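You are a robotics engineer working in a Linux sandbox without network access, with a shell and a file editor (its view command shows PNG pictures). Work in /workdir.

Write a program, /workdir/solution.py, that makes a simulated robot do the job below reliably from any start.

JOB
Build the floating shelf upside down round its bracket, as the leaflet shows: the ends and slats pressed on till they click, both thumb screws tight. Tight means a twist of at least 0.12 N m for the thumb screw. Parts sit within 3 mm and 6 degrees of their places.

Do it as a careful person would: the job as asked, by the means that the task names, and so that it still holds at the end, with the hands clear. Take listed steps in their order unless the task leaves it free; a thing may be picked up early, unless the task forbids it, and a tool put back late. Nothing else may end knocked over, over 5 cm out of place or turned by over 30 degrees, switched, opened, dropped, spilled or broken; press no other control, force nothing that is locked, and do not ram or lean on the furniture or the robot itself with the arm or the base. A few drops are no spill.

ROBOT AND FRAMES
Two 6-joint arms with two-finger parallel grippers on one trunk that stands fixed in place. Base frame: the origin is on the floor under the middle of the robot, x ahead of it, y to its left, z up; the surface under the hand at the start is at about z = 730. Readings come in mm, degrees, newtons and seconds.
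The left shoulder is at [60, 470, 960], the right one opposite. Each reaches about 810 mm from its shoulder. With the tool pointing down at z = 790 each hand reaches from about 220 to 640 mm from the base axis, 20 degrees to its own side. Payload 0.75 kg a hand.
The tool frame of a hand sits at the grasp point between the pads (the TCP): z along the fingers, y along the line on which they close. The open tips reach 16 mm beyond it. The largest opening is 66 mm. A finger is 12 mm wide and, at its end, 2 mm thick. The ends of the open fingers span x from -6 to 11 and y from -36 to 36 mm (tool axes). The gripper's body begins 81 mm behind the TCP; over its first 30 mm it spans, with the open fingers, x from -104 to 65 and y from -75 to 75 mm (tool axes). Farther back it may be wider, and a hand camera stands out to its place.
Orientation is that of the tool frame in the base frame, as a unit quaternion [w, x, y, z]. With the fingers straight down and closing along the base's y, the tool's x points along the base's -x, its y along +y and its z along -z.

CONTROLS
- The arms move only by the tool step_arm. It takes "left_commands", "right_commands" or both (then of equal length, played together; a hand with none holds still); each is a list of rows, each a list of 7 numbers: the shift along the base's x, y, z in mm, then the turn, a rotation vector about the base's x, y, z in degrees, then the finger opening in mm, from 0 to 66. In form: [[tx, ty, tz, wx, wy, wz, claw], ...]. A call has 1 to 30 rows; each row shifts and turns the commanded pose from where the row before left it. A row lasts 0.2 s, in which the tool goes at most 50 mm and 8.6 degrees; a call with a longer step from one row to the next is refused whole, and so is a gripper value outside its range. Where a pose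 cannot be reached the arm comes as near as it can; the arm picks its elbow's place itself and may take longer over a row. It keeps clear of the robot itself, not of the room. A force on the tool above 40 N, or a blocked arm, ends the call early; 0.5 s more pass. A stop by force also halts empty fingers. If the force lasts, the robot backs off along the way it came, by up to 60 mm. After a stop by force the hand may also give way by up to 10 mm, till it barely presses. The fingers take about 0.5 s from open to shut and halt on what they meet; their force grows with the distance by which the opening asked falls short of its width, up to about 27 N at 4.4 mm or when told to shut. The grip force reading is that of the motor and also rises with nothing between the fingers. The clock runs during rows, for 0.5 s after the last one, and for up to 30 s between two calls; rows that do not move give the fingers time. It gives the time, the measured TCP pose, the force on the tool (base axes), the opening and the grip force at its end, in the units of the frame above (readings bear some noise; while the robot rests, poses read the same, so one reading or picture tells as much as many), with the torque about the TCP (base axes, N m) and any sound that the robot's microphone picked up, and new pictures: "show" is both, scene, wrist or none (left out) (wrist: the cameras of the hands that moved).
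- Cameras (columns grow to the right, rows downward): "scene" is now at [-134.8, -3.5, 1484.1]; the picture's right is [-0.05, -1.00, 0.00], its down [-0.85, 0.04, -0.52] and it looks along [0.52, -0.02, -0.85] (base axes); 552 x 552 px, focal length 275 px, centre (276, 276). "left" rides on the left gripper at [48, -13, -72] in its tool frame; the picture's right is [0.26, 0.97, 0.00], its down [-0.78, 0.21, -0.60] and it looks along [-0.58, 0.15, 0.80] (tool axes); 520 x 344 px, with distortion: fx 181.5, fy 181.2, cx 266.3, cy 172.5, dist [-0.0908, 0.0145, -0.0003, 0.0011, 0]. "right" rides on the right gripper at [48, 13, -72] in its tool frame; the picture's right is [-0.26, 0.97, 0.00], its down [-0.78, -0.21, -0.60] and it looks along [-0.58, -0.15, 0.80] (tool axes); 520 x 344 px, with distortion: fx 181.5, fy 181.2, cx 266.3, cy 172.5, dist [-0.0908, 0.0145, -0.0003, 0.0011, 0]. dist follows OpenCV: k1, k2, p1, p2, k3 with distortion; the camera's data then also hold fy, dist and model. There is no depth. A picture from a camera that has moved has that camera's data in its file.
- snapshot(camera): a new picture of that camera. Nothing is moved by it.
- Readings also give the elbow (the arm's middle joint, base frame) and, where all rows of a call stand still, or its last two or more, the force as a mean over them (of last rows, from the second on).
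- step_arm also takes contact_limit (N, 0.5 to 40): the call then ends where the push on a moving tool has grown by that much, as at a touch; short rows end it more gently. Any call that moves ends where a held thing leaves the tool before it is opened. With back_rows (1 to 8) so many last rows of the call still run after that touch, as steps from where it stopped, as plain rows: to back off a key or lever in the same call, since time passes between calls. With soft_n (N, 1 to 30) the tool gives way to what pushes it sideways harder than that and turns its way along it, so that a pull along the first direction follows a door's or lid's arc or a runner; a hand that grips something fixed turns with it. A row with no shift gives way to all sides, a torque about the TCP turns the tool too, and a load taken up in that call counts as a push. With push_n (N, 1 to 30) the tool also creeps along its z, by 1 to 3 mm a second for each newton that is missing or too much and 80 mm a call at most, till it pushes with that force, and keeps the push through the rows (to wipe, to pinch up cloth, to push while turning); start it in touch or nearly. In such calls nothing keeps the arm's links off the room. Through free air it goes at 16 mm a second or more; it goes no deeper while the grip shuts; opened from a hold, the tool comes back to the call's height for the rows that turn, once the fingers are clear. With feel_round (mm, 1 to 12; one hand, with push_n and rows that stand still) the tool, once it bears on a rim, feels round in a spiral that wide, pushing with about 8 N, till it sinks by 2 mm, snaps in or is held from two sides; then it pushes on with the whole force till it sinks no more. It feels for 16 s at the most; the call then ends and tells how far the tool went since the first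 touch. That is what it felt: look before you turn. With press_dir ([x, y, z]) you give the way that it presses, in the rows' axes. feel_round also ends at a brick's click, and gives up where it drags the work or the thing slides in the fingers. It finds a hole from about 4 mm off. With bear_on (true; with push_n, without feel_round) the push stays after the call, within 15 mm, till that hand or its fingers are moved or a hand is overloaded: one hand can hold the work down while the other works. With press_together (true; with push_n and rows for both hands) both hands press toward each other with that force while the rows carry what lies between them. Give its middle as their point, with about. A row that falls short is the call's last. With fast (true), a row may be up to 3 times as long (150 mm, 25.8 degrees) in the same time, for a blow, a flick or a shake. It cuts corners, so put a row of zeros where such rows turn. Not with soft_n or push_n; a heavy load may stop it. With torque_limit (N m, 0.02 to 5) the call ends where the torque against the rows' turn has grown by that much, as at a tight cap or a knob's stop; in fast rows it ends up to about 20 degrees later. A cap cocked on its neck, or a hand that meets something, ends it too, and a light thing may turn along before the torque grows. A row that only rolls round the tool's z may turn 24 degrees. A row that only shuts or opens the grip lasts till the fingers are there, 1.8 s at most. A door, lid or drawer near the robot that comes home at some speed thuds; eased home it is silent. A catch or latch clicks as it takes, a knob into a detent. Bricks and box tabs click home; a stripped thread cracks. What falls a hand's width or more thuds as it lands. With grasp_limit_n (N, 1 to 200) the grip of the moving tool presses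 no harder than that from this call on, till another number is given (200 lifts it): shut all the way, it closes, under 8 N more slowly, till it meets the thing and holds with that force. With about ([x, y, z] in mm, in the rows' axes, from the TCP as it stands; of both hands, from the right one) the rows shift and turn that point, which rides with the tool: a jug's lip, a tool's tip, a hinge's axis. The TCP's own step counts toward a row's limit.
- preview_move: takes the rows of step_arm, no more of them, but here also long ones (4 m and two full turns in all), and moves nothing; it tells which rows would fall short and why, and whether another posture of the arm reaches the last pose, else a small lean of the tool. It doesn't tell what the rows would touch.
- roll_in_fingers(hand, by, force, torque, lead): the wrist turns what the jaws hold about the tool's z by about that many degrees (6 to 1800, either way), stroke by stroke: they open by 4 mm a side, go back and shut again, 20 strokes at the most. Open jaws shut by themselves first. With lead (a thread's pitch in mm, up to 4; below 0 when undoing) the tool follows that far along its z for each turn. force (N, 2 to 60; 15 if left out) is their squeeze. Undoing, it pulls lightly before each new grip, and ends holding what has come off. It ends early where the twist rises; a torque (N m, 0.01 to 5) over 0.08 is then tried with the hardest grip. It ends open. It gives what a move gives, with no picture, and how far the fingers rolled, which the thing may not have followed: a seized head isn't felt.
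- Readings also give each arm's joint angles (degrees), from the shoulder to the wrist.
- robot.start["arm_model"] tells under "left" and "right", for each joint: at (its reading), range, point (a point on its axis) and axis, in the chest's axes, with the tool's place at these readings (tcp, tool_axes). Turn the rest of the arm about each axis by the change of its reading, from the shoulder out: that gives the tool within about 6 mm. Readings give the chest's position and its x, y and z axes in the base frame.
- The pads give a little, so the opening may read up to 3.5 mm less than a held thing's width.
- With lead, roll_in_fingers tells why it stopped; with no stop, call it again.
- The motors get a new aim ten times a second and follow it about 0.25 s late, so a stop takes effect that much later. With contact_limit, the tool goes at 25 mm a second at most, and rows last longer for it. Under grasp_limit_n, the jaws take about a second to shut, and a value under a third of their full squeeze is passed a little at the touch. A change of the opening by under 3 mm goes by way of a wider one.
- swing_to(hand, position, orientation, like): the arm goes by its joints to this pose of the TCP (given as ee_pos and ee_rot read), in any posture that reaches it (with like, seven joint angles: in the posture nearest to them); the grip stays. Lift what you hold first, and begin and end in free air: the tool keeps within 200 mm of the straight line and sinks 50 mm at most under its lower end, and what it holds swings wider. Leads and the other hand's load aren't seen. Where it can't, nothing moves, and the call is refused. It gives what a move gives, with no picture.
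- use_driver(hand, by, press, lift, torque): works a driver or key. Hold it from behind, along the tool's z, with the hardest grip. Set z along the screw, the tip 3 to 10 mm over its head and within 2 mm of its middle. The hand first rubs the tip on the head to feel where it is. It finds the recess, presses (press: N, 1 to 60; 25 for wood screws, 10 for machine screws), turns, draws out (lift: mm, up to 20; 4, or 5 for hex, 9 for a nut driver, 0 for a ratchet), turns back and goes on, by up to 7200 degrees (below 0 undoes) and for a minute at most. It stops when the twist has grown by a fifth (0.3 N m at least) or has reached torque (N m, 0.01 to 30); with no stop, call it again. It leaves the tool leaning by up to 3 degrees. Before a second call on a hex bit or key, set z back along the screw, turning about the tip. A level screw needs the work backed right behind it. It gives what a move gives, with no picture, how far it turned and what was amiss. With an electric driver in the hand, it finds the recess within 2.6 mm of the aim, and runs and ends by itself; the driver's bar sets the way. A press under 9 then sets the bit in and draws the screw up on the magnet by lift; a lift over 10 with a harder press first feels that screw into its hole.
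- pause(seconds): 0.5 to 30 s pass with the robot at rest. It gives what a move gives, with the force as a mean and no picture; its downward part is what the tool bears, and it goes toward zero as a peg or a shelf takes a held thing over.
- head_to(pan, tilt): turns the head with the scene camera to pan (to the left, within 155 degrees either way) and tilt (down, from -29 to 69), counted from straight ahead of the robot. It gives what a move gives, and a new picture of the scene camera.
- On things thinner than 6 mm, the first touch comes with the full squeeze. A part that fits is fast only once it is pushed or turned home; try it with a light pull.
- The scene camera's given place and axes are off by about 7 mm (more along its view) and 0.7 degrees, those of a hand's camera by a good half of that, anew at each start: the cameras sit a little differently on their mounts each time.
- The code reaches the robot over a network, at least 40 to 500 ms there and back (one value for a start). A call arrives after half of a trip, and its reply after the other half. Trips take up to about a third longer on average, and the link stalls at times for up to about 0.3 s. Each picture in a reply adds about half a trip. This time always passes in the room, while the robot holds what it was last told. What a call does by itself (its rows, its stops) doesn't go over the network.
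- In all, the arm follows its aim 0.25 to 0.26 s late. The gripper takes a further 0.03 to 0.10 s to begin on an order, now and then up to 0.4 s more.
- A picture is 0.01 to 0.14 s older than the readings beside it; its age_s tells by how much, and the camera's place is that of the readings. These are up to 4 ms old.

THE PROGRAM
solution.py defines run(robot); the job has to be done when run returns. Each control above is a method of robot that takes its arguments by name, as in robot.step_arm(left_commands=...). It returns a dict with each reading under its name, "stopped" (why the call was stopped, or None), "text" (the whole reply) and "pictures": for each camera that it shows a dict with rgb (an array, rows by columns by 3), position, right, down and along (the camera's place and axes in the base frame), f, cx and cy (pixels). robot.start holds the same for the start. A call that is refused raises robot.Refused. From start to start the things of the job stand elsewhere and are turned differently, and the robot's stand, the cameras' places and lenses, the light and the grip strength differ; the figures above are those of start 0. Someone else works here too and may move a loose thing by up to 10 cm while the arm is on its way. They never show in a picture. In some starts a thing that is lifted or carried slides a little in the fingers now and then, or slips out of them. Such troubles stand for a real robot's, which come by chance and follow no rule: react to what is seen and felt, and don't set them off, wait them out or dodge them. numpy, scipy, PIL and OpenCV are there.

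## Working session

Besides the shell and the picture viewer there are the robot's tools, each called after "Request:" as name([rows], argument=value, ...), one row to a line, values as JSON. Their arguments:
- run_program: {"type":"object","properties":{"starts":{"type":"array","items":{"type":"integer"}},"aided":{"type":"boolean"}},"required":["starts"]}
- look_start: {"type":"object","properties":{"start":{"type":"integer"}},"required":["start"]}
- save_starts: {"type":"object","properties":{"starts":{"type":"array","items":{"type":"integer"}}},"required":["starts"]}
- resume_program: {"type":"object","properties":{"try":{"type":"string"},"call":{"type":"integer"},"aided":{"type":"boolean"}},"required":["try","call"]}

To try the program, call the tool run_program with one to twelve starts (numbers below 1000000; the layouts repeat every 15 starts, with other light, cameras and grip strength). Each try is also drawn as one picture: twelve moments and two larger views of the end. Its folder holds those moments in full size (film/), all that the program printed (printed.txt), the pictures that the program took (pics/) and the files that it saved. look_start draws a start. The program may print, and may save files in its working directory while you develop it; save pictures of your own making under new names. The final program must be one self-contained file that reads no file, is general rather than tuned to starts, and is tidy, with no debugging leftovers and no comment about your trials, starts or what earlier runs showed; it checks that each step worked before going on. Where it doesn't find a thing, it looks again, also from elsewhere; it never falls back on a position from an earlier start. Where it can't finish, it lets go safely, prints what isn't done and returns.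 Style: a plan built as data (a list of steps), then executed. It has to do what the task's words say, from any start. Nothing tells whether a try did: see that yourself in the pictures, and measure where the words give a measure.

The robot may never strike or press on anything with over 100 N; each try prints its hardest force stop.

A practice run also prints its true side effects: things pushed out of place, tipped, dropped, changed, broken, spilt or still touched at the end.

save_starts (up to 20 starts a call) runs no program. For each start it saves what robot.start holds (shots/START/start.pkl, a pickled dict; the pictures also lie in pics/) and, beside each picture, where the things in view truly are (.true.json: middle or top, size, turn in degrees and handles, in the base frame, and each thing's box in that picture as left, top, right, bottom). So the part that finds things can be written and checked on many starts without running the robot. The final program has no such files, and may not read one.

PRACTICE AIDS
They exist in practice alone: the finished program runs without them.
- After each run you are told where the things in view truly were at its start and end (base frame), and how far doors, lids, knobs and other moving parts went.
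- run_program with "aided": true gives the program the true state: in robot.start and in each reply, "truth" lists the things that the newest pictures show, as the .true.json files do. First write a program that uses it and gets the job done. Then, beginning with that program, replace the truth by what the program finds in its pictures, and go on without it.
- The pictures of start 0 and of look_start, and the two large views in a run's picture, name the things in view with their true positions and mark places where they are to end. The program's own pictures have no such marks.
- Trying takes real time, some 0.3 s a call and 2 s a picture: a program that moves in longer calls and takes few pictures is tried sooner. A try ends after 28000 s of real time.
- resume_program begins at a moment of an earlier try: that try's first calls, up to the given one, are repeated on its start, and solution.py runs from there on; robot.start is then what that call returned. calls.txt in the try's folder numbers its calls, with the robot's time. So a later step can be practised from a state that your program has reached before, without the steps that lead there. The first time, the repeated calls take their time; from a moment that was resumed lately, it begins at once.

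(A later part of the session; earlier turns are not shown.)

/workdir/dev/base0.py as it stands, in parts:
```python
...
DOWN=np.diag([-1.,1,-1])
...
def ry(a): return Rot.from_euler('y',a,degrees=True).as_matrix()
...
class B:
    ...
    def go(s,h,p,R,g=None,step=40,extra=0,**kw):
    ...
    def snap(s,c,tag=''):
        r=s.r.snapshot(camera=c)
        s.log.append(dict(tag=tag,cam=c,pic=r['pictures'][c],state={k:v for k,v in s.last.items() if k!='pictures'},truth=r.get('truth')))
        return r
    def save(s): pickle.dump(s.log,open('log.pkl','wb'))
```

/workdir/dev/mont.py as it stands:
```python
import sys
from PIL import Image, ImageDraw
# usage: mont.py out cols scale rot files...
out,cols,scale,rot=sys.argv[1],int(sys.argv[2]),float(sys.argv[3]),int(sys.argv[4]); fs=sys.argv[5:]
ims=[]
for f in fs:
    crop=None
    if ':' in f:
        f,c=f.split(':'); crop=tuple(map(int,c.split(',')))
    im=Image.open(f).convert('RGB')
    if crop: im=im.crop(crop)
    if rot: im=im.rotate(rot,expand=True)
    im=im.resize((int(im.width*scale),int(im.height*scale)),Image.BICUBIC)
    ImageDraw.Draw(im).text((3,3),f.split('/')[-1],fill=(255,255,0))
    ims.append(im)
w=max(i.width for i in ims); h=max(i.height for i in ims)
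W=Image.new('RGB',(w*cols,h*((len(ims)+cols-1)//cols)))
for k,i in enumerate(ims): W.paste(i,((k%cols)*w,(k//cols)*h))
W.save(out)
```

View /workdir/pics/a.png

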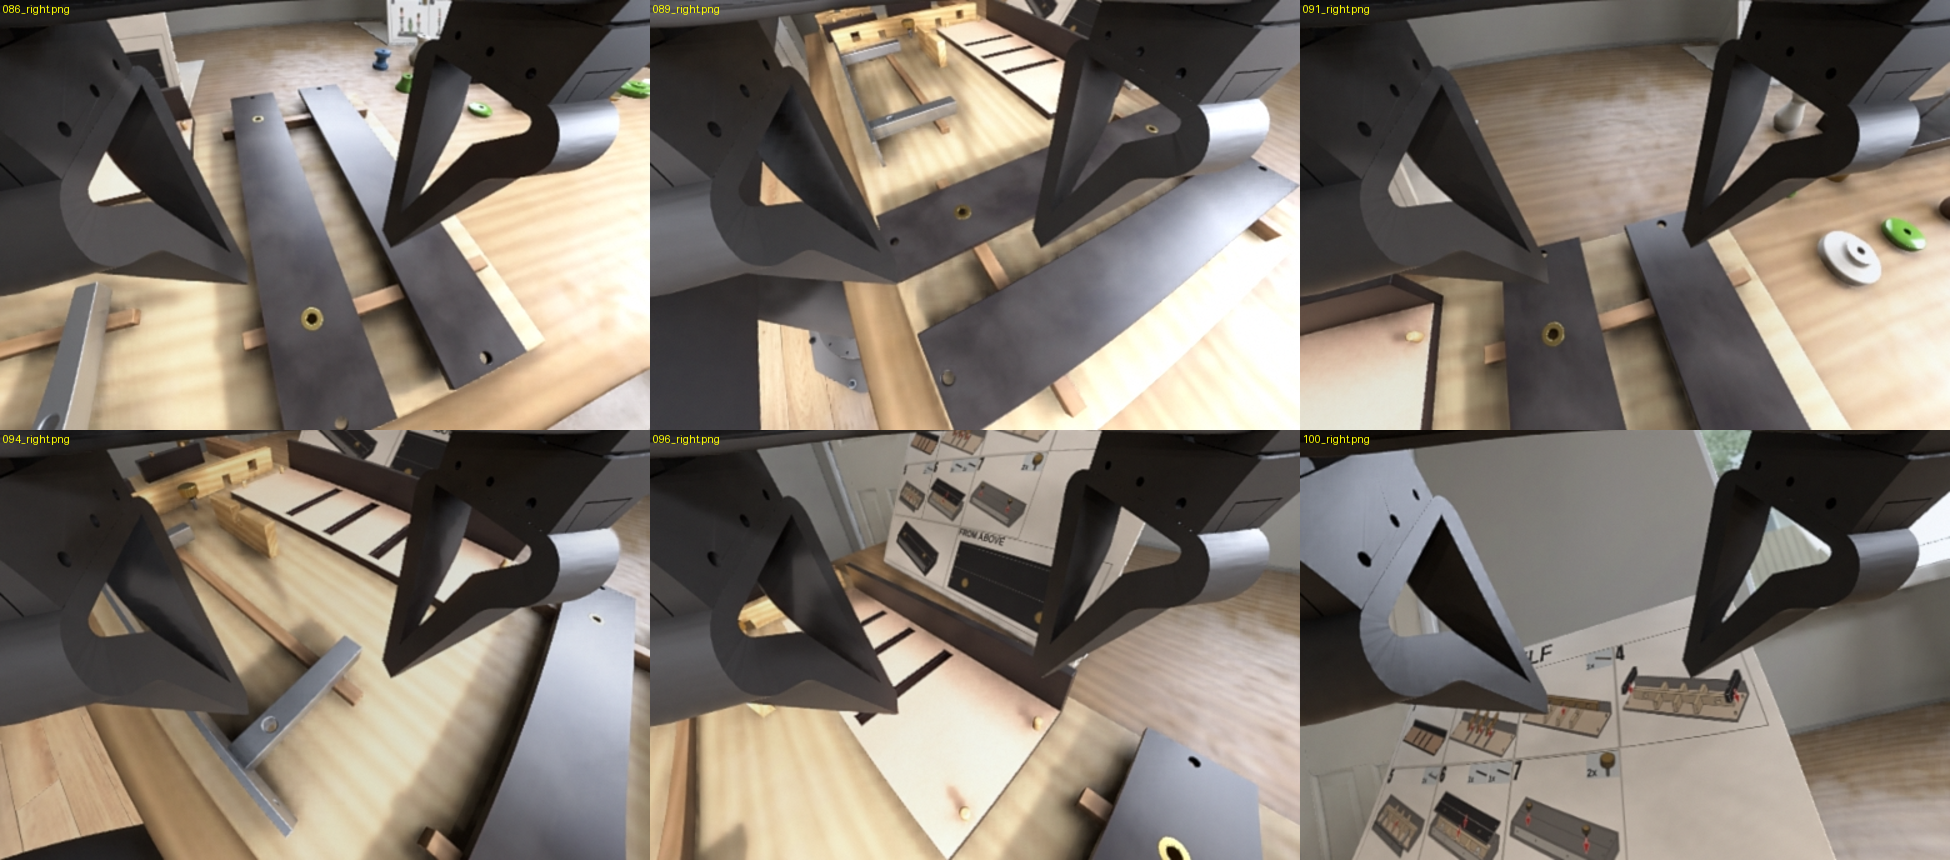

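View /workdir/pics/b.png

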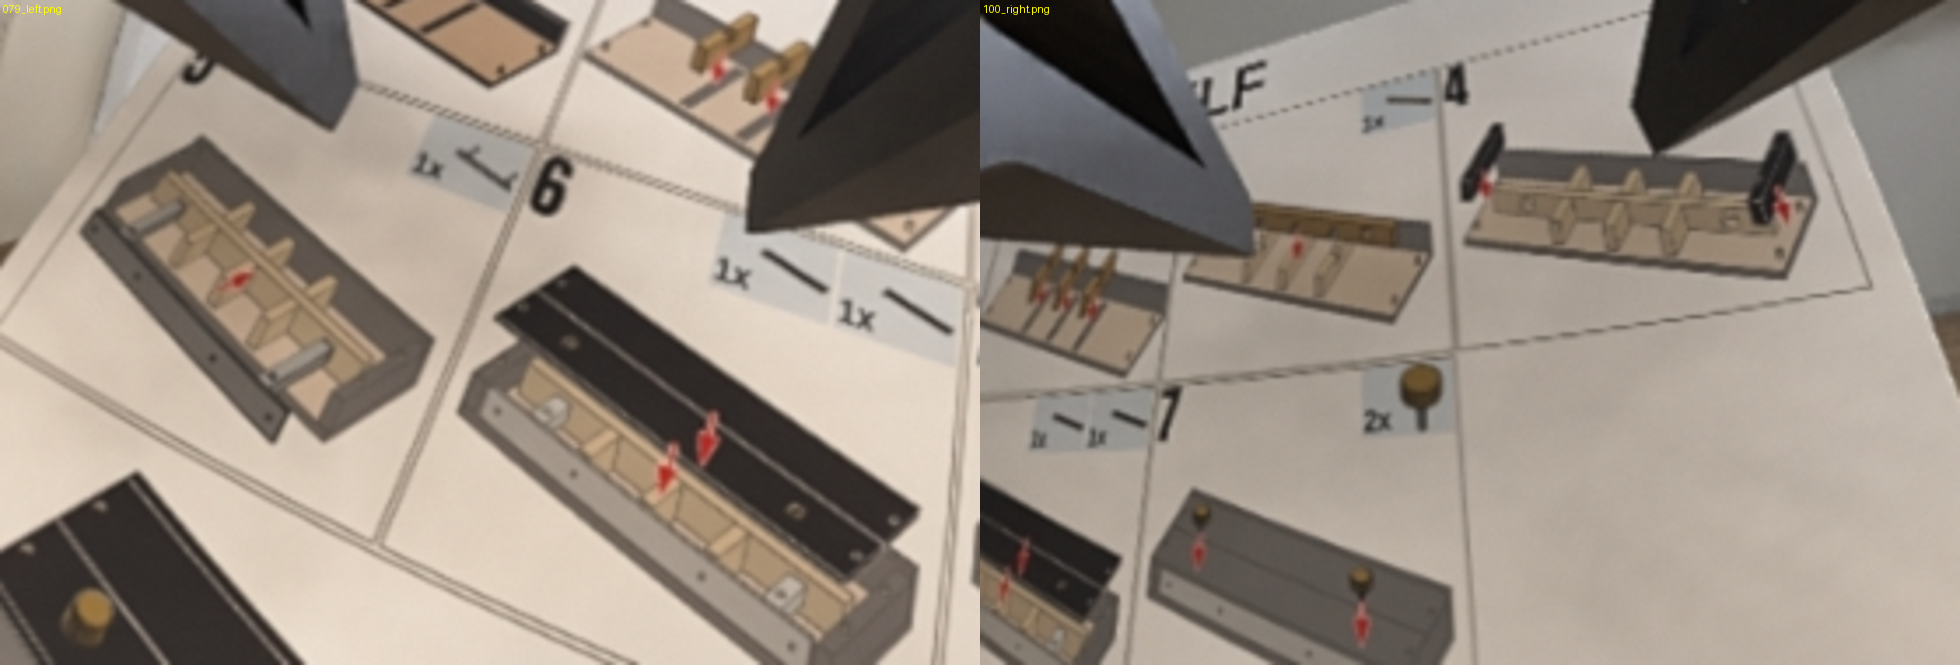

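```bash
cd /workdir; cat > dev/geo0.py <<'EOF'
import numpy as np, cv2, pickle
from scipy.spatial.transform import Rotation as Rot
def T_(R=None,p=(0,0,0)):
    T=np.eye(4); T[:3,3]=p
    if R is not None: T[:3,:3]=R
    return T
def rz(a): return Rot.from_euler('z',a,degrees=True).as_matrix()
def q2R(q): return Rot.from_quat([q[1],q[2],q[3],q[0]]).as_matrix()
def tf(T,P): return P@T[:3,:3].T+T[:3,3]
def inv(T): return T_(T[:3,:3].T,-T[:3,:3].T@T[:3,3])
def camT(pic):
    R=np.stack([pic['right'],pic['down'],pic['along']],1); u,_,v=np.linalg.svd(R)
    return T_(u@v,pic['position'])
def proj(pic,Pc):
    z=np.maximum(Pc[...,2],1e-3); x=Pc[...,0]/z; y=Pc[...,1]/z
    if 'dist' in pic:
        k1,k2,p1,p2,k3=pic['dist']; r2=np.minimum(x*x+y*y,9); g=1+r2*(k1+r2*(k2+r2*k3))
        x,y=x*g+2*p1*x*y+p2*(r2+2*x*x),y*g+p1*(r2+2*y*y)+2*p2*x*y
    return np.stack([pic['f']*x+pic['cx'],pic.get('fy',pic['f'])*y+pic['cy']],-1)
def rect(x0,x1,y0,y1,z): 
    c=[(x0,y0,z),(x1,y0,z),(x1,y1,z),(x0,y1,z)]; return [(c[i],c[(i+1)%4]) for i in range(4)]
def boxe(x0,x1,y0,y1,z0,z1): return rect(x0,x1,y0,y1,z0)+rect(x0,x1,y0,y1,z1)+[((x,y,z0),(x,y,z1)) for x in(x0,x1) for y in (y0,y1)]
def circ(x,y,z,r,n=12):
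    c=[(x+r*np.cos(a),y+r*np.sin(a),z) for a in np.arange(n)*2*np.pi/n]; return [(c[i],c[(i+1)%n]) for i in range(n)]
EOF
cat > dev/ov0.py <<'EOF'
import sys; sys.path.insert(0,'dev')
from geo0 import *
L=[e for e in pickle.load(open('runs/004_start1/log.pkl','rb')) if 'pic' in e]
E=[]
def add(es,p,yaw=0): 
    for a,b in es: E.append(tf(T_(rz(yaw),p),np.linspace(a,b,20)))
add(boxe(-60,60,-170,170,0,10)+boxe(52,60,-170,170,10,48)+sum([rect(-52,44,y-6,y+6,10) for y in(-60,0,60)],[]),(524,50,739))
add(boxe(-150,150,-6,6,0,32),(425,265,739))
add(boxe(-48,48,-6,6,0,37),(415,118,739),90)
add(boxe(-48,48,-6,6,0,37),(324,368,739),0)
add(boxe(-48,48,-6,6,0,37),(305,402,739),-1)
add(boxe(-55.5,55.5,-7,7,0,32),(318,329,739),0)
add(boxe(-55.5,55.5,-7,7,0,32),(465,395,739),2)
add(rect(-175,175,-400,400,0),(425,50,739))
add(rect(-170,170,-27.5,27.5,0),(425,-198,757));add(rect(-170,170,-27.5,27.5,0),(425,-288,757))
ims=[]
for i in [0,3,6,11,12,14,17,21,23]:
    pic=L[i]['pic']; im=cv2.resize(pic['rgb'][...,::-1],None,fx=1.2,fy=1.2); Ti=inv(camT(pic))
    for P in E:
        Pc=tf(Ti,P); Pc=Pc[(Pc[:,2]>10)&(np.hypot(Pc[:,0],Pc[:,1])<2.2*Pc[:,2])]
        if len(Pc)>1: cv2.polylines(im,[np.int32((proj(pic,Pc)+.5)*1.2*8-4)],False,(0,255,0),1,cv2.LINE_AA,3)
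    ims.append(im[::-1,::-1] if i!=23 else im[200:613,:624])
cv2.imwrite('pics/a.png',np.vstack([np.hstack(ims[i:i+3]) for i in (0,3,6)]))
EOF
python3 dev/ov0.py
```

```text
(no output)
```

View /workdir/pics/a.png

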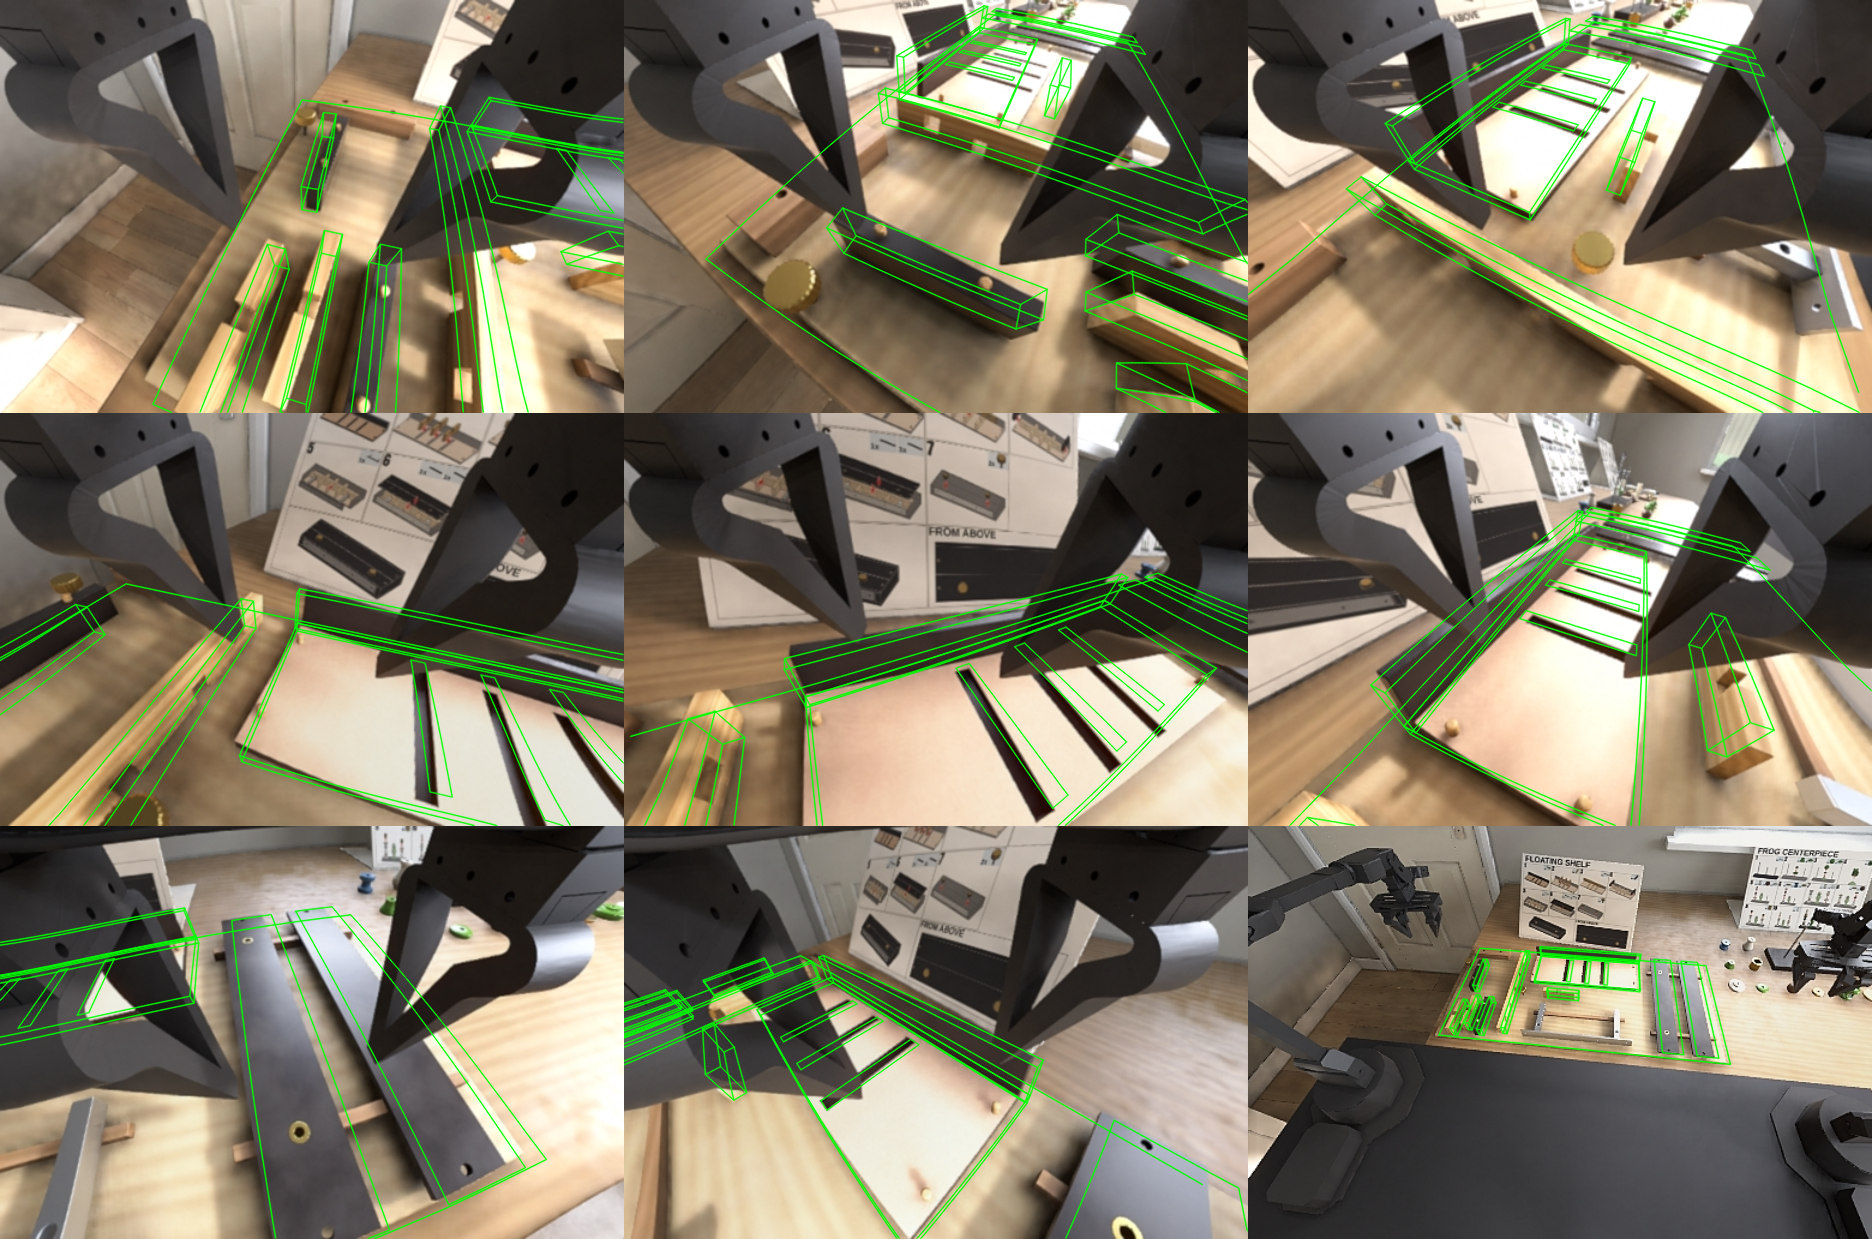

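```bash
cd /workdir; cat dev/base0.py > solution.py; cat >> solution.py <<'EOF'
def run(robot):
    b=B(robot)
    b.go('right',[330,-500,900],DOWN)
    b.go('right',[330,-560,830],rz(-60)@ry(20)@DOWN)
    for g in (66,44,22,12,0):
        b.go('right',[330,-560,830],rz(-60)@ry(20)@DOWN,g=g,extra=3); b.snap('right','fing')
    b.go('left',[420,250,950],DOWN)
    b.go('left',[600,120,900],ry(-50)@DOWN)
    for g in (66,44,22,12,0):
        b.go('left',[640,120,900],ry(-50)@DOWN,g=g,extra=3); b.snap('left','fing')
    b.go('left',[560,180,880],rz(-90)@DOWN,g=50)
    b.go('left',[580,200,830],rz(-90)@DOWN,g=50); b.snap('left')
    b.go('left',[580,200,780],rz(-90)@DOWN,g=50,step=10); b.snap('left')
    b.go('left',[580,200,780],rz(-90)@DOWN,g=0,extra=3); b.snap('left'); print(b.last['text'])
    for x in (570,560,550):
        b.go('left',[x,200,780],rz(-90)@DOWN,g=0,step=3); b.snap('left')
    b.go('left',[570,200,780],rz(-90)@DOWN,g=50,extra=3)
    b.go('left',[560,200,880],rz(-90)@DOWN,g=50)
    b.save()
EOF
```

```text
(no output)
```

Request:
run_program(starts=[1])

```text
start 1: the program ran to its end; ended at 42 s after 39 calls; force stops 0; side effects: none; picture: runs/005_start1/film.png
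truly, at the start (base frame, mm): notched rib middle [415.0, 118.0, 757.0], turned 180.0 degrees; notched rib middle [324.0, 368.0, 757.0], turned -90.0 degrees; notched rib middle [305.0, 402.0, 757.0], turned -91.0 degrees; long spar middle [425.0, 265.0, 755.0], turned 0.0 degrees; wall bracket middle [323.0, 50.0, 754.0], turned -90.0 degrees; shelf end piece middle [318.0, 329.0, 758.0], turned -90.0 degrees; shelf end piece middle [465.0, 395.0, 758.0], turned -88.0 degrees; plain slat middle [425.0, -288.0, 754.0], turned 0.0 degrees; drilled slat middle [425.0, -198.0, 754.0], turned 0.0 degrees; thumb screw middle [414.0, 232.0, 754.0], turned 92.0 degrees; thumb screw middle [513.0, 439.0, 754.0], turned -55.0 degrees; floating shelf parts board middle [425.0, 50.0, 746.0], turned -90.0 degrees; shelf top panel middle [524.0, 50.0, 763.0], turned -90.0 degrees; floating shelf leaflet middle [752.0, 94.0, 863.0], turned -96.0 degrees
truly, at the end (base frame, mm): notched rib middle [415.0, 118.0, 757.0], turned 180.0 degrees; notched rib middle [324.0, 368.0, 757.0], turned -90.0 degrees; notched rib middle [305.0, 402.0, 757.0], turned -91.0 degrees; long spar middle [425.0, 265.0, 755.0], turned 0.0 degrees; wall bracket middle [323.0, 50.0, 754.0], turned -90.0 degrees; shelf end piece middle [318.0, 329.0, 758.0], turned -90.0 degrees; shelf end piece middle [465.0, 395.0, 758.0], turned -88.0 degrees; plain slat middle [425.0, -288.0, 754.0], turned 0.0 degrees; drilled slat middle [425.0, -198.0, 754.0], turned 0.0 degrees; thumb screw middle [414.0, 232.0, 754.0], turned 92.0 degrees; thumb screw middle [513.0, 439.0, 754.0], turned -55.0 degrees; shelf top panel middle [515.0, 49.0, 763.0], turned -83.0 degrees; finial collar middle [520.0, -525.0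, 735.0], turned -90.0 degrees; ball bead middle [520.0, -615.0, 744.0], turned -90.0 degrees; floating shelf leaflet middle [752.0, 94.0, 863.0], turned -96.0 degrees; floating shelf parts board middle [425.0, 50.0, 746.0], turned -90.0 degrees
 1.9] 
go right [ 330. -560.  830.] err [-3.6  2.4  9.6] [-0.  -0.9 -0.4] None t 13.8 F [-3.2, 1.6, 1.5] 
go left [420. 250. 950.] err [-5.   5.9  0.6] [0.5 0.5 0. ] None t 15.8 F [-6.2, 4.1, -0.3] 
go left [600. 120. 900.] err [-6.   3.5 -5.5] [0.4 0.8 0.3] None t 17.8 F [-6.4, 6.2, 0.8] 
go left [640. 120. 900.] err [-2.4 -0.8 -5.2] [ 0.1  0.1 -0.3] None t 19.2 F [-7.2, 6.5, 1.1] 
go left [640. 120. 900.] err [-2.1 -0.8 -6. ] [ 0.2  0.1 -0.3] None t 21.0 F [-8.7, 8.6, 1.3] 
go left [640. 120. 900.] err [-1.8 -0.7 -5.8] [ 0.2  0.1 -0.3] None t 22.8 F [-5.7, 5.9, 0.6] 
go left [640. 120. 900.] err [-1.6 -0.7 -5.8] [ 0.2  0.1 -0.3] None t 24.6 F [-6.3, 4.1, 1.0] 
go left [640. 120. 900.] err [-1.3 -0.9 -5.7] [ 0.2  0.1 -0.3] None t 26.1 F [-5.3, 4.5, 0.9] 
go left [560. 180. 880.] err [-3.4  1.5 -2.6] [-0.6  1.2  0.3] None t 29.7 F [-14.8, 7.8, -2.9] 
go left [580. 200. 830.] err [-5.5  0.2 -1.8] [-0.4  1.7  0.2] None t 30.7 F [-13.3, 8.1, 0.5] 
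go left [580. 200. 780.] err [-2.1 -0.1  2.3] [-0.8  1.   0.2] None t 32.5 F [3.6, -2.3, 2.4] 
go left [580. 200. 780.] err [-2.9  1.1  0. ] [-0.7  0.9 -0.8] None t 34.4 F [-10.9, 5.6, 3.6] 
t: 34.4
left_ee_pos: [577.1, 201.1, 780.0]
left_ee_rot: [-0.001, 0.712, 0.702, -0.01]
left_force: [-10.9, 5.6, 3.6]
left_mean force: [-6.9, 3.31, 3.26]
left_ft_torque: [-0.13, -0.26, -0.26]
left_gripper_width: 7.8
left_grip_force: 29.0
left_joint angles: [27.1, 62.0, 0.0, 41.2, 1.0, 77.3, -63.9]
left_elbow: [321.0, 334.2, 1045.9]
right_ee_pos: [327.4, -557.9, 839.4]
right_ee_rot: [-0.144, 0.495, 0.852, 0.092]
right_force: [-1.9, 0.7, 1.5]
right_mean force: [-1.13, 0.64, 1.37]
right_ft_torque: [-0.04, -0.02, -0.05]
right_gripper_width: 0.2
right_grip_force: 22.9
right_joint angles: [-26.4, 12.2, 0.0, 123.1, 13.2, 61.4, 25.8]
right_elbow: [171.0, -524.3, 1241.1]
left joints allow a turn about the tool's z of: [110.0, -230.0]
chest position: [-0.1, 0.1, 959.9]
chest axes: [[1.0, 0.0, 0.0001], [0.0, 1.0, 0.0], [-0.0001, 0.0, 1.0]]
head pan, tilt: [6.1, 46.7]
go left [570. 200. 780.] err [ 1.2  2.4 -0.1] [-0.9  0.6  0.5] None t 36.0 F [16.7, -7.9, 5.8] 
go left [560. 200. 780.] err [ 2.1  5.2 -0.1] [-1.   0.5  1. ] None t 37.5 F [17.3, -5.7, 5.6] 
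go left [550. 200. 780.] err [ 3.   5.6 -0.1] [-0.8  0.3  1.1] None t 39.1 F [15.8, -5.4, 5.9] 
go left [570. 200. 780.] err [-5.5  1.  -2.2] [-0.4  1.4 -0. ] None t 40.7 F [-13.4, 6.8, 1.4] 
go left [560. 200. 880.] err [ -6.6   3.9 -25.8] [ 0.6  3.2 -0.1] None t 41.9 F [-1.8, 0.7, -3.7]
```

```bash
cd /workdir; python3 -c "
import json,pickle
for s in range(15):
    th={}
    for c in ['scene','left','right']:
        d=json.load(open(f'shots/{s}/pics/000_{c}.true.json'))
        for x in d['things']:
            th[(x['name'],tuple(x['centre']))]=x
    for x in th.values():
        if (x['tilt'] or x['foot_top_z'][0] not in (739,751)) and 'board' not in x['name'] and 'leaf' not in x['name']: print(s,{k:v for k,v in x.items() if k!='box'})
"; cd runs/005_start1/pics; R=($(ls *right.png | tail -n +2)); L=($(ls *left.png | tail -n +2)); python3 /workdir/dev/mont.py /workdir/pics/a.png 3 1.25 0 ${R[0]} ${R[2]} ${R[4]} ${L[0]} ${L[2]} ${L[4]} ${L[5]} ${L[6]} ${L[7]}
```

```text
2 {'name': 'thumb screw', 'centre': [619.0, 295.0, 758.0], 'size': [23.0, 23.0, 31.0], 'yaw': -90.0, 'tilt': 0, 'foot_top_z': [743.0, 774.0]}
3 {'name': 'thumb screw', 'centre': [659.0, 239.0, 743.0], 'size': [23.0, 23.0, 31.0], 'yaw': 8.0, 'tilt': 42, 'foot_top_z': [722.0, 763.0]}
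4 {'name': 'long spar', 'centre': [278.0, 230.0, 736.0], 'size': [300.0, 12.0, 32.0], 'yaw': 89.0, 'tilt': 90, 'foot_top_z': [730.0, 742.0]}
4 {'name': 'thumb screw', 'centre': [656.0, 243.0, 745.0], 'size': [23.0, 23.0, 31.0], 'yaw': 27.0, 'tilt': 0, 'foot_top_z': [730.0, 761.0]}
5 {'name': 'notched rib', 'centre': [280.0, 69.0, 736.0], 'size': [12.0, 96.0, 37.0], 'yaw': -119.0, 'tilt': 90, 'foot_top_z': [730.0, 742.0]}
5 {'name': 'thumb screw', 'centre': [465.0, 405.0, 743.0], 'size': [23.0, 23.0, 31.0], 'yaw': -159.0, 'tilt': 42, 'foot_top_z': [721.0, 764.0]}
5 {'name': 'thumb screw', 'centre': [656.0, 198.0, 745.0], 'size': [23.0, 23.0, 31.0], 'yaw': 4.0, 'tilt': 0, 'foot_top_z': [730.0, 761.0]}
7 {'name': 'thumb screw', 'centre': [655.0, 235.0, 743.0], 'size': [23.0, 23.0, 31.0], 'yaw': 12.0, 'tilt': 42, 'foot_top_z': [722.0, 763.0]}
8 {'name': 'thumb screw', 'centre': [639.0, 179.0, 758.0], 'size': [23.0, 23.0, 31.0], 'yaw': -93.0, 'tilt': 6, 'foot_top_z': [741.0, 775.0]}
9 {'name': 'thumb screw', 'centre': [609.0, 181.0, 745.0], 'size': [23.0, 23.0, 31.0], 'yaw': 46.0, 'tilt': 0, 'foot_top_z': [730.0, 761.0]}
9 {'name': 'thumb screw', 'centre': [604.0, 126.0, 745.0], 'size': [23.0, 23.0, 31.0], 'yaw': 119.0, 'tilt': 0, 'foot_top_z': [730.0, 761.0]}
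10 {'name': 'wall bracket', 'centre': [441.0, -4.0, 751.0], 'size': [304.0, 100.0, 31.0], 'yaw': -90.0, 'tilt': 5, 'foot_top_z': [731.0, 771.0]}
10 {'name': 'thumb screw', 'centre': [696.0, 369.0, 745.0], 'size': [23.0, 23.0, 31.0], 'yaw': 42.0, 'tilt': 180, 'foot_top_z': [730.0, 761.0]}
11 {'name': 'thumb screw', 'centre': [649.0, 252.0, 745.0], 'size': [23.0, 23.0, 31.0], 'yaw': -99.0, 'tilt': 180, 'foot_top_z': [730.0, 761.0]}
11 {'name': 'thumb screw', 'centre': [569.0, 195.0, 758.0], 'size': [23.0, 23.0, 31.0], 'yaw': -90.0, 'tilt': 0, 'foot_top_z': [743.0, 774.0]}
14 {'name': 'notched rib', 'centre': [231.0, 277.0, 736.0], 'size': [12.0, 96.0, 37.0], 'yaw': -119.0, 'tilt': 90, 'foot_top_z': [730.0, 742.0]}
14 {'name': 'thumb screw', 'centre': [554.0, 210.0, 757.0], 'size': [23.0, 23.0, 31.0], 'yaw': -107.0, 'tilt': 11, 'foot_top_z': [739.0, 775.0]}
```

View /workdir/pics/a.png

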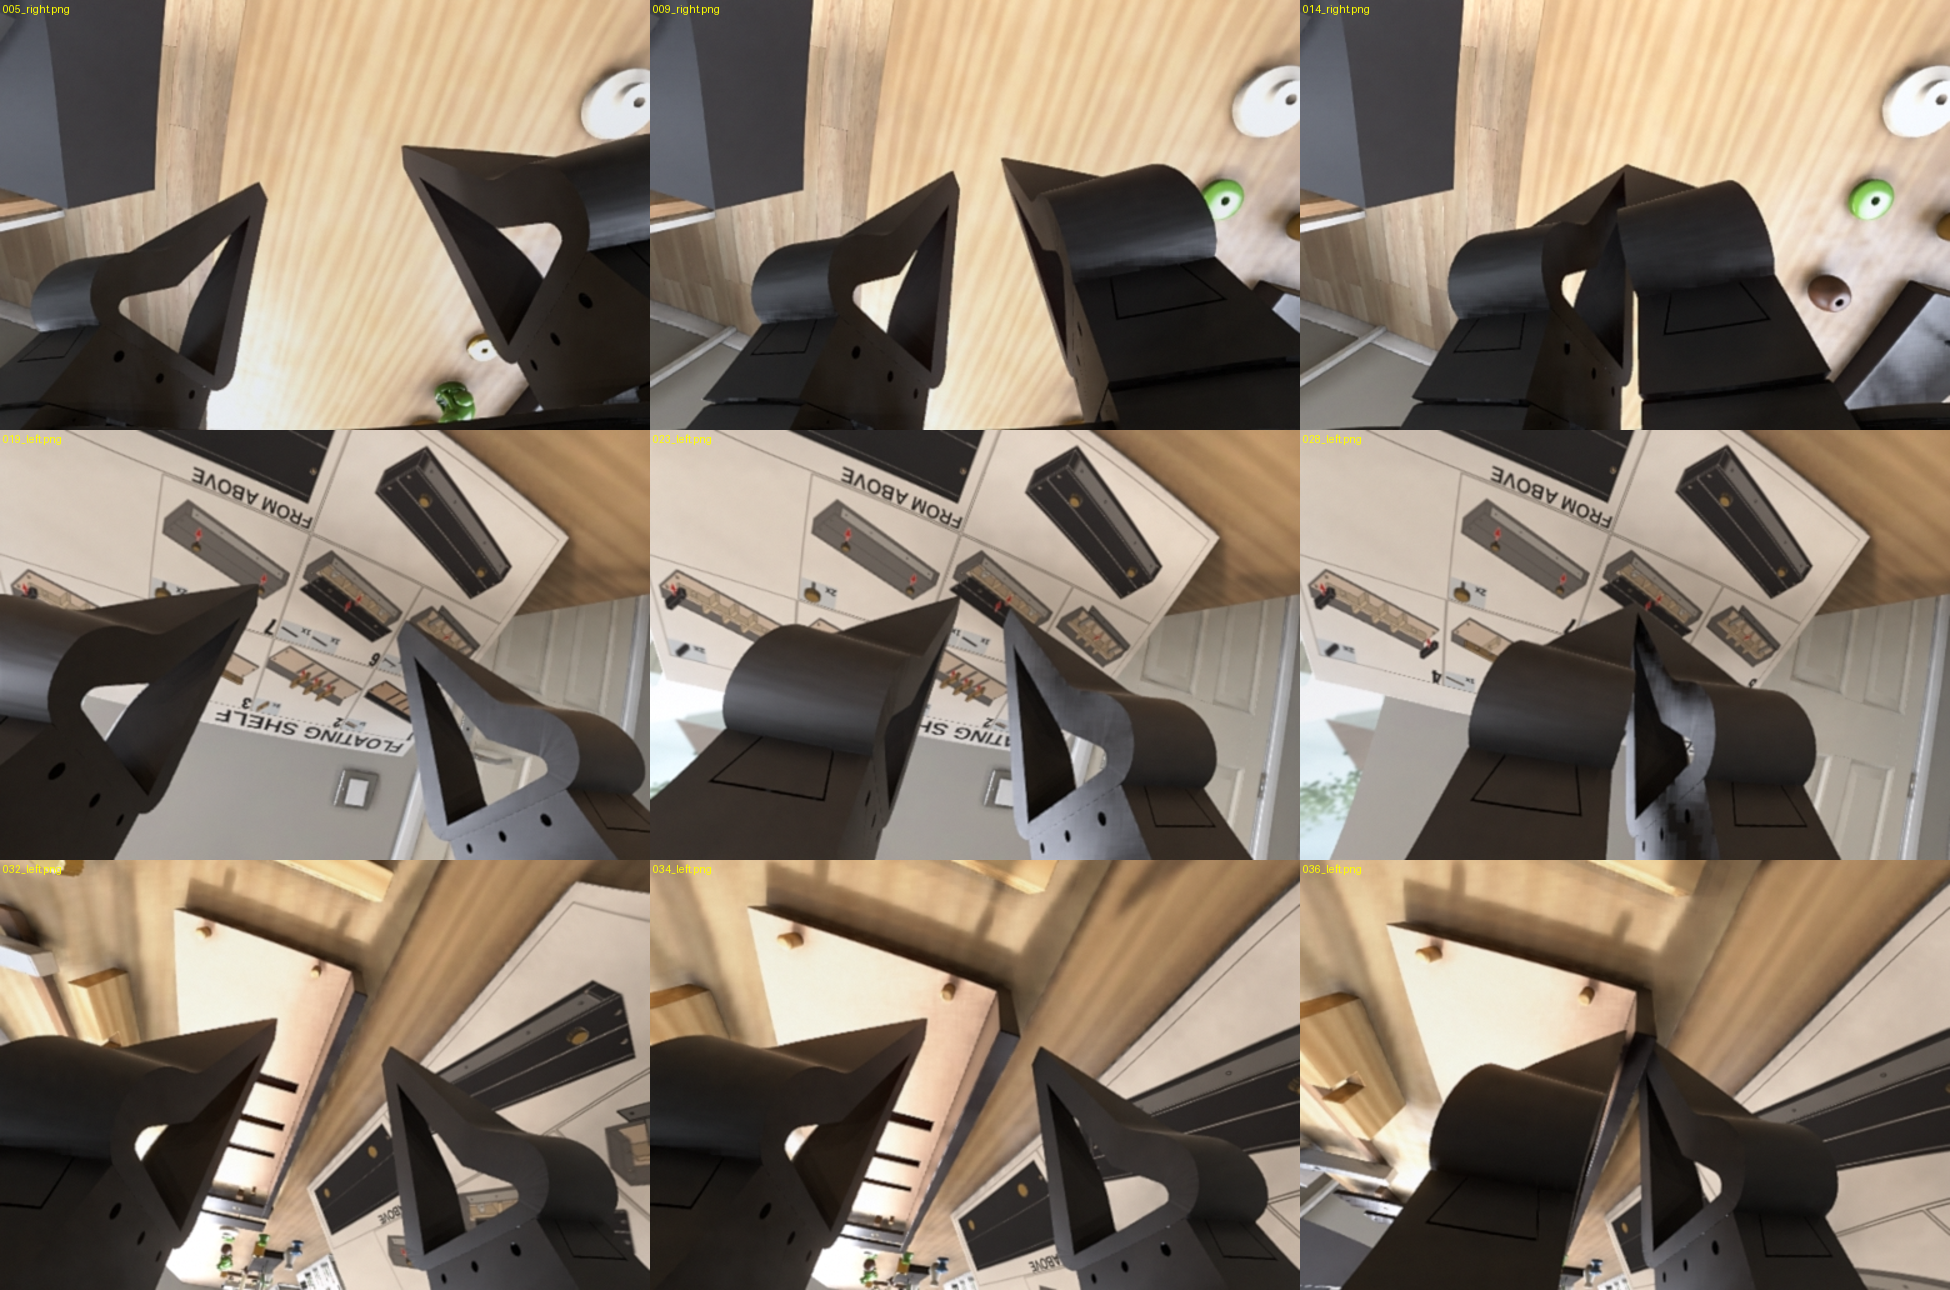

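```bash
cd /workdir; cat > dev/kin0.py <<'EOF'
import numpy as np
def Rz(a): c,s=np.cos(np.radians(a)),np.sin(np.radians(a)); return np.array([[c,-s,0],[s,c,0],[0,0,1]])
def Ry(a): c,s=np.cos(np.radians(a)),np.sin(np.radians(a)); return np.array([[c,0,s],[0,1,0],[-s,0,c]])
def fk(h,q):
    s=1 if h=='right' else -1
    R=Rz(s*q[0])@Ry(q[1]); p=np.array([60,-470*s,960.])+R@[60,0,300]
    R=R@Ry(q[2]); p=p+R[:,2]*300; R=R@Rz(s*q[3])@Ry(q[4])@Rz(s*q[5]); return p+R[:,2]*199.7,R
def ik(h,p,R):
    s=1 if h=='right' else -1
    w=np.array(p)-R[:,2]*199.7-[60,-470*s,960.]; a=np.degrees(np.arctan2(w[1],w[0])); d=np.linalg.norm(w); U=np.hypot(60,300)
    if d>U+300-.01: return None
    el=np.degrees(np.arctan2(np.hypot(w[0],w[1]),w[2])); A=np.degrees(np.arccos((U*U+d*d-300**2)/(2*U*d))); Bn=np.degrees(np.arccos((300**2+d*d-U*U)/(2*300*d)))
    q2=el-A-np.degrees(np.arctan2(60,300)); f=el+Bn
    M=(Rz(a)@Ry(f)).T@R
    return np.array([s*a,q2,f-q2,s*np.degrees(np.arctan2(M[1,2],M[0,2])),np.degrees(np.arccos(M[2,2])),s*np.degrees(np.arctan2(M[2,1],-M[2,0]))])
EOF
python3 - <<'EOF'
import sys; sys.path.insert(0,'dev')
from kin0 import *; from geo0 import *
np.set_printoptions(precision=2,suppress=True,linewidth=170)
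L=[e for e in pickle.load(open('runs/004_start1/log.pkl','rb')) if e['tag']=='go']
prev={}
for i,e in enumerate(L):
    h=e['h']; st=e['state']; q=np.delete(st[h+'_joint angles'],2); p,R=fk(h,q)
    qm=ik(h,st[h+'_ee_pos'],q2R(st[h+'_ee_rot'])); qc=ik(h,*e['cmd'])
    if qc is None: continue
    if i%2 and i<33: prev[h]=qc; continue
    print(h[0],'fkerr',np.abs(p-st[h+'_ee_pos']).max().round(2),'q',qm.round(0),'move',(qc-prev.get(h,qc)).round(1),'lag',qm-qc); prev[h]=qc
EOF
```

```text
r fkerr 0.35 q [  5. -20. 121.   1.  80.   5.] move [0. 0. 0. 0. 0. 0.] lag [ 0.11  0.79 -1.95  1.08  1.53 -0.2 ]
l fkerr 0.49 q [31. 17. 98. -0. 65. 31.] move [0. 0. 0. 0. 0. 0.] lag [ 0.02 -0.97  1.21 -0.19  0.14 -0.13]
l fkerr 0.37 q [31. 17. 98. -0. 65. 31.] move [ 0.   0.2  0.2  0.  -0.3 -0. ] lag [ 0.   -0.92  0.83 -0.08  0.4  -0.19]
l fkerr 0.74 q [31. 18. 98. -0. 64. 31.] move [ 0.   0.2  0.2  0.  -0.3  0. ] lag [ 0.   -0.76  0.49 -0.15  0.49 -0.16]
l fkerr 0.55 q [31. 18. 98. -0. 63. 31.] move [ 0.   0.2  0.2  0.  -0.3 -0. ] lag [ 0.07 -0.7   0.23 -0.2   0.18  0.04]
l fkerr 0.24 q [32. 19. 98. -0. 63. 31.] move [ 0.   0.2  0.2  0.  -0.3  0. ] lag [ 0.12 -0.54 -0.09 -0.2   0.34 -0.02]
l fkerr 0.35 q [32. 19. 98. -0. 63. 31.] move [ 0.  -0.2 -0.2  0.   0.3  0. ] lag [ 0.12 -0.29  0.03 -0.2  -0.03 -0.01]
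l fkerr 0.36 q [32. 19. 98. -0. 63. 31.] move [ 0.  -0.2 -0.2  0.   0.3 -0. ] lag [ 0.11  0.04  0.37 -0.15 -0.19 -0.05]
l fkerr 0.43 q [32. 19. 98. -0. 64. 31.] move [ 0.  -0.2 -0.2  0.   0.3  0. ] lag [ 0.15  0.32  0.74 -0.17 -0.43 -0.01]
l fkerr 0.45 q [32. 19. 98. -0. 64. 31.] move [ 0.  -0.2 -0.2  0.   0.3  0. ] lag [ 0.19  0.7   0.85 -0.16 -0.25  0.03]
l fkerr 0.37 q [32. 19. 98. -0. 65. 31.] move [ 0.  -0.2 -0.2  0.   0.3  0. ] lag [ 0.19  0.97  1.07 -0.18 -0.33  0.03]
l fkerr 0.44 q [32. 19. 97. -0. 65. 32.] move [-0.1  0.3 -0.5  0.   0.2 -0.1] lag [ 0.27  0.84  1.16 -0.24 -0.38  0.26]
l fkerr 0.33 q [31. 19. 97. -0. 66. 31.] move [-0.1  0.3 -0.5  0.   0.2 -0.1] lag [ 0.29  0.2   1.3  -0.25 -0.55  0.28]
l fkerr 0.54 q [31. 19. 95. -0. 66. 31.] move [-0.1  0.3 -0.5  0.   0.2 -0.1] lag [ 0.28 -0.32  1.07 -0.24 -0.22  0.26]
l fkerr 0.22 q [31. 19. 95. -0. 66. 31.] move [ 0.1 -0.3  0.5  0.  -0.2  0.1] lag [ 0.01  0.28  0.09 -0.24  0.16 -0.01]
l fkerr 0.49 q [31. 19. 96. -0. 66. 31.] move [ 0.1 -0.3  0.5  0.  -0.2  0.1] lag [-0.07  0.72  0.1  -0.19  0.22 -0.1 ]
l fkerr 0.24 q [32. 19. 97. -0. 66. 31.] move [ 0.1 -0.3  0.4  0.  -0.2  0.1] lag [-0.    1.25  0.15 -0.31  0.12 -0.1 ]
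l fkerr 0.61 q [ 17.   8. 130.  -0.  44.  17.] move [-14.3  -9.8  32.4   0.  -22.6 -14.3] lag [ 0.11  0.17  0.12 -0.08  0.69 -0.06]
l fkerr 0.52 q [ 19.   8. 132.  -2.  40. 100.] move [ 0.6  1.1  2.7  0.  -3.8 80.6] lag [ 0.75 -0.85 -0.21 -1.61  1.24  1.83]
l fkerr 0.51 q [10. 29. 97.  0. 53. 10.] move [ -8.1  21.4 -36.7   0.   15.3 -88.1] lag [ 0.08 -1.19  2.    0.07 -1.17  0.04]
l fkerr 0.67 q [ 11.  29. 102.   1.  51. -69.] move [  1.9  -2.2   6.5   0.   -4.3 -78.1] lag [-0.61  1.19 -0.05  0.96  0.84 -0.83]
l fkerr 0.58 q [ 11.  27. 103.  -1.  52.  91.] move [ -1.3  -1.5   0.2   0.    1.3 158.7] lag [ 0.42  1.04  0.9  -0.95  0.42  0.8 ]
l fkerr 0.52 q [ 8. 37. 84.  0. 59.  9.] move [ -2.   11.2 -19.6   0.    8.4 -82. ] lag [ 0.2  -0.61  1.57  0.02 -0.85  0.42]
l fkerr 0.31 q [ 30.  31.  97.   1.  54. -49.] move [ 23.   -7.9  13.5   0.   -5.6 -57. ] lag [-0.74  0.92  0.96  0.92 -0.01 -0.58]
l fkerr 0.7 q [ 30.  30.  98.  -1.  54. 111.] move [ -1.1  -0.8   1.4   0.   -0.6 158.9] lag [ 0.29  1.18  0.47 -1.36  0.76  0.88]
l fkerr 0.4 q [43. 41. 75. -0. 64. 43.] move [ 12.7  13.2 -24.7   0.   11.5 -67.3] lag [-0.22 -0.82  1.84 -0.45 -1.12  0.55]
l fkerr 0.36 q [45. 32. 95. -0. 55. 45.] move [  2.2 -11.2  21.    0.   -9.8   2.2] lag [-0.09  1.17  0.97 -0.4  -0.51  0.37]
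l fkerr 0.24 q [ 49.  31.  96.   1.  54. -31.] move [  4.5  -0.9   1.6   0.   -0.7 -75.5] lag [-0.7   1.24  0.48  0.87 -0.2  -0.5 ]
l fkerr 0.82 q [ 36.  34.  89. -12.  46.  43.] move [-13.7   4.8  -9.5 -11.8  -6.9  73.4] lag [-0.21 -1.41  2.69 -0.24 -1.35  0.04]
l fkerr 0.6 q [32. 44. 69.  3. 52. -9.] move [ -3.3  10.3 -19.4  14.3   5.9 -51.6] lag [-0.38 -1.07  2.72  0.64 -1.42 -0.27]
l fkerr 0.82 q [39. 45. 69.  1. 41. -2.] move [  6.5   1.1   0.4  -1.7 -11.6   7.3] lag [-0.31 -1.03  2.26  0.39 -0.37 -0.39]
l fkerr 0.54 q [ 27.  45.  70.  16.  60. -64.] move [-10.9  -2.4   2.1  13.9  17.8 -62. ] lag [-0.6   1.35  0.93  1.06  0.33 -0.68]
l fkerr 0.53 q [ 33.  34.  82. -36.  35.  57.] move [  5.2  -9.8  10.8 -50.7 -22.9 120.5] lag [-0.36  0.33  1.96 -0.08 -1.25  0.03]
l fkerr 0.41 q [ 29.  46.  63. -46.  27.  57.] move [ -4.   13.1 -19.6  -9.   -9.5  -1.3] lag [-0.1  -1.09  2.48 -0.78 -0.32  1.26]
l fkerr 0.49 q [ 29.  46.  58. -38.  31.  47.] move [ 0.  -2.8 -3.5  7.4  4.8 -8.5] lag [-0.11  1.86  1.62 -0.3  -0.65  0.27]
l fkerr 0.26 q [ 33.  32.  77. -32.  41.  51.] move [  4.  -13.8  19.1   6.6  11.    3.4] lag [-0.7   1.37  1.25 -0.75 -1.72  0.02]
l fkerr 0.41 q [  3.  -2. 104.   0.  77.   3.] move [-29.9 -33.1  28.7  31.1  35.  -47.2] lag [-0.43  0.67  0.02  0.01 -0.58 -0.43]
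r fkerr 0.59 q [ 44.  19. 113.   0.  47.  44.] move [ 39.2  43.  -12.6   0.  -30.4  39.2] lag [ 0.04 -2.38  2.    0.45 -0.26 -0.15]
r fkerr 0.34 q [ 43.  14. 123.   2.  45. -38.] move [ -0.2  -7.8  13.3   0.   -5.5 -80.2] lag [-0.75  0.31 -1.05  1.94  2.86 -2.07]
r fkerr 0.46 q [25. 47. 62.  1. 70. 24.] move [-19.1  35.2 -64.2   0.   29.   60.9] lag [-0.13 -2.38  2.95  0.84 -1.05 -0.86]
r fkerr 0.52 q [56. 39. 82.  1. 61. -4.] move [ 31.9 -11.8  22.6   0.  -10.7 -28.1] lag [-0.58  1.35 -0.25  1.39  0.86 -0.85]
r fkerr 0.35 q [ 37.  48.  59.   8.  60. -26.] move [-19.   10.7 -22.1   6.6  -2.4 -21.8] lag [-0.5   0.27 -0.93  1.72  1.64 -1.08]
r fkerr 0.3 q [35. 36. 74. -7. 23. 10.] move [ -1.9 -13.9  14.6 -18.6 -36.3  39.9] lag [-0.42  2.11 -0.89  4.88  1.13 -4.93]
r fkerr 0.52 q [ 40.  55.  39. -31.  31.  38.] move [  5.   22.8 -38.9 -21.6  11.8  24.8] lag [-0.67 -2.03  3.68  2.09 -2.39 -2.  ]
r fkerr 0.59 q [36. 36. 74. -8. 22. 11.] move [ -5.  -22.8  38.9  21.6 -11.8 -24.8] lag [-0.26  1.91 -0.56  3.72  0.55 -3.9 ]
r fkerr 0.16 q [  5. -21. 121.   2.  80.   4.] move [-31.  -55.4  48.5  11.9  56.3 -10. ] lag [-0.21  0.16 -1.95  1.52  1.79 -0.59]
```

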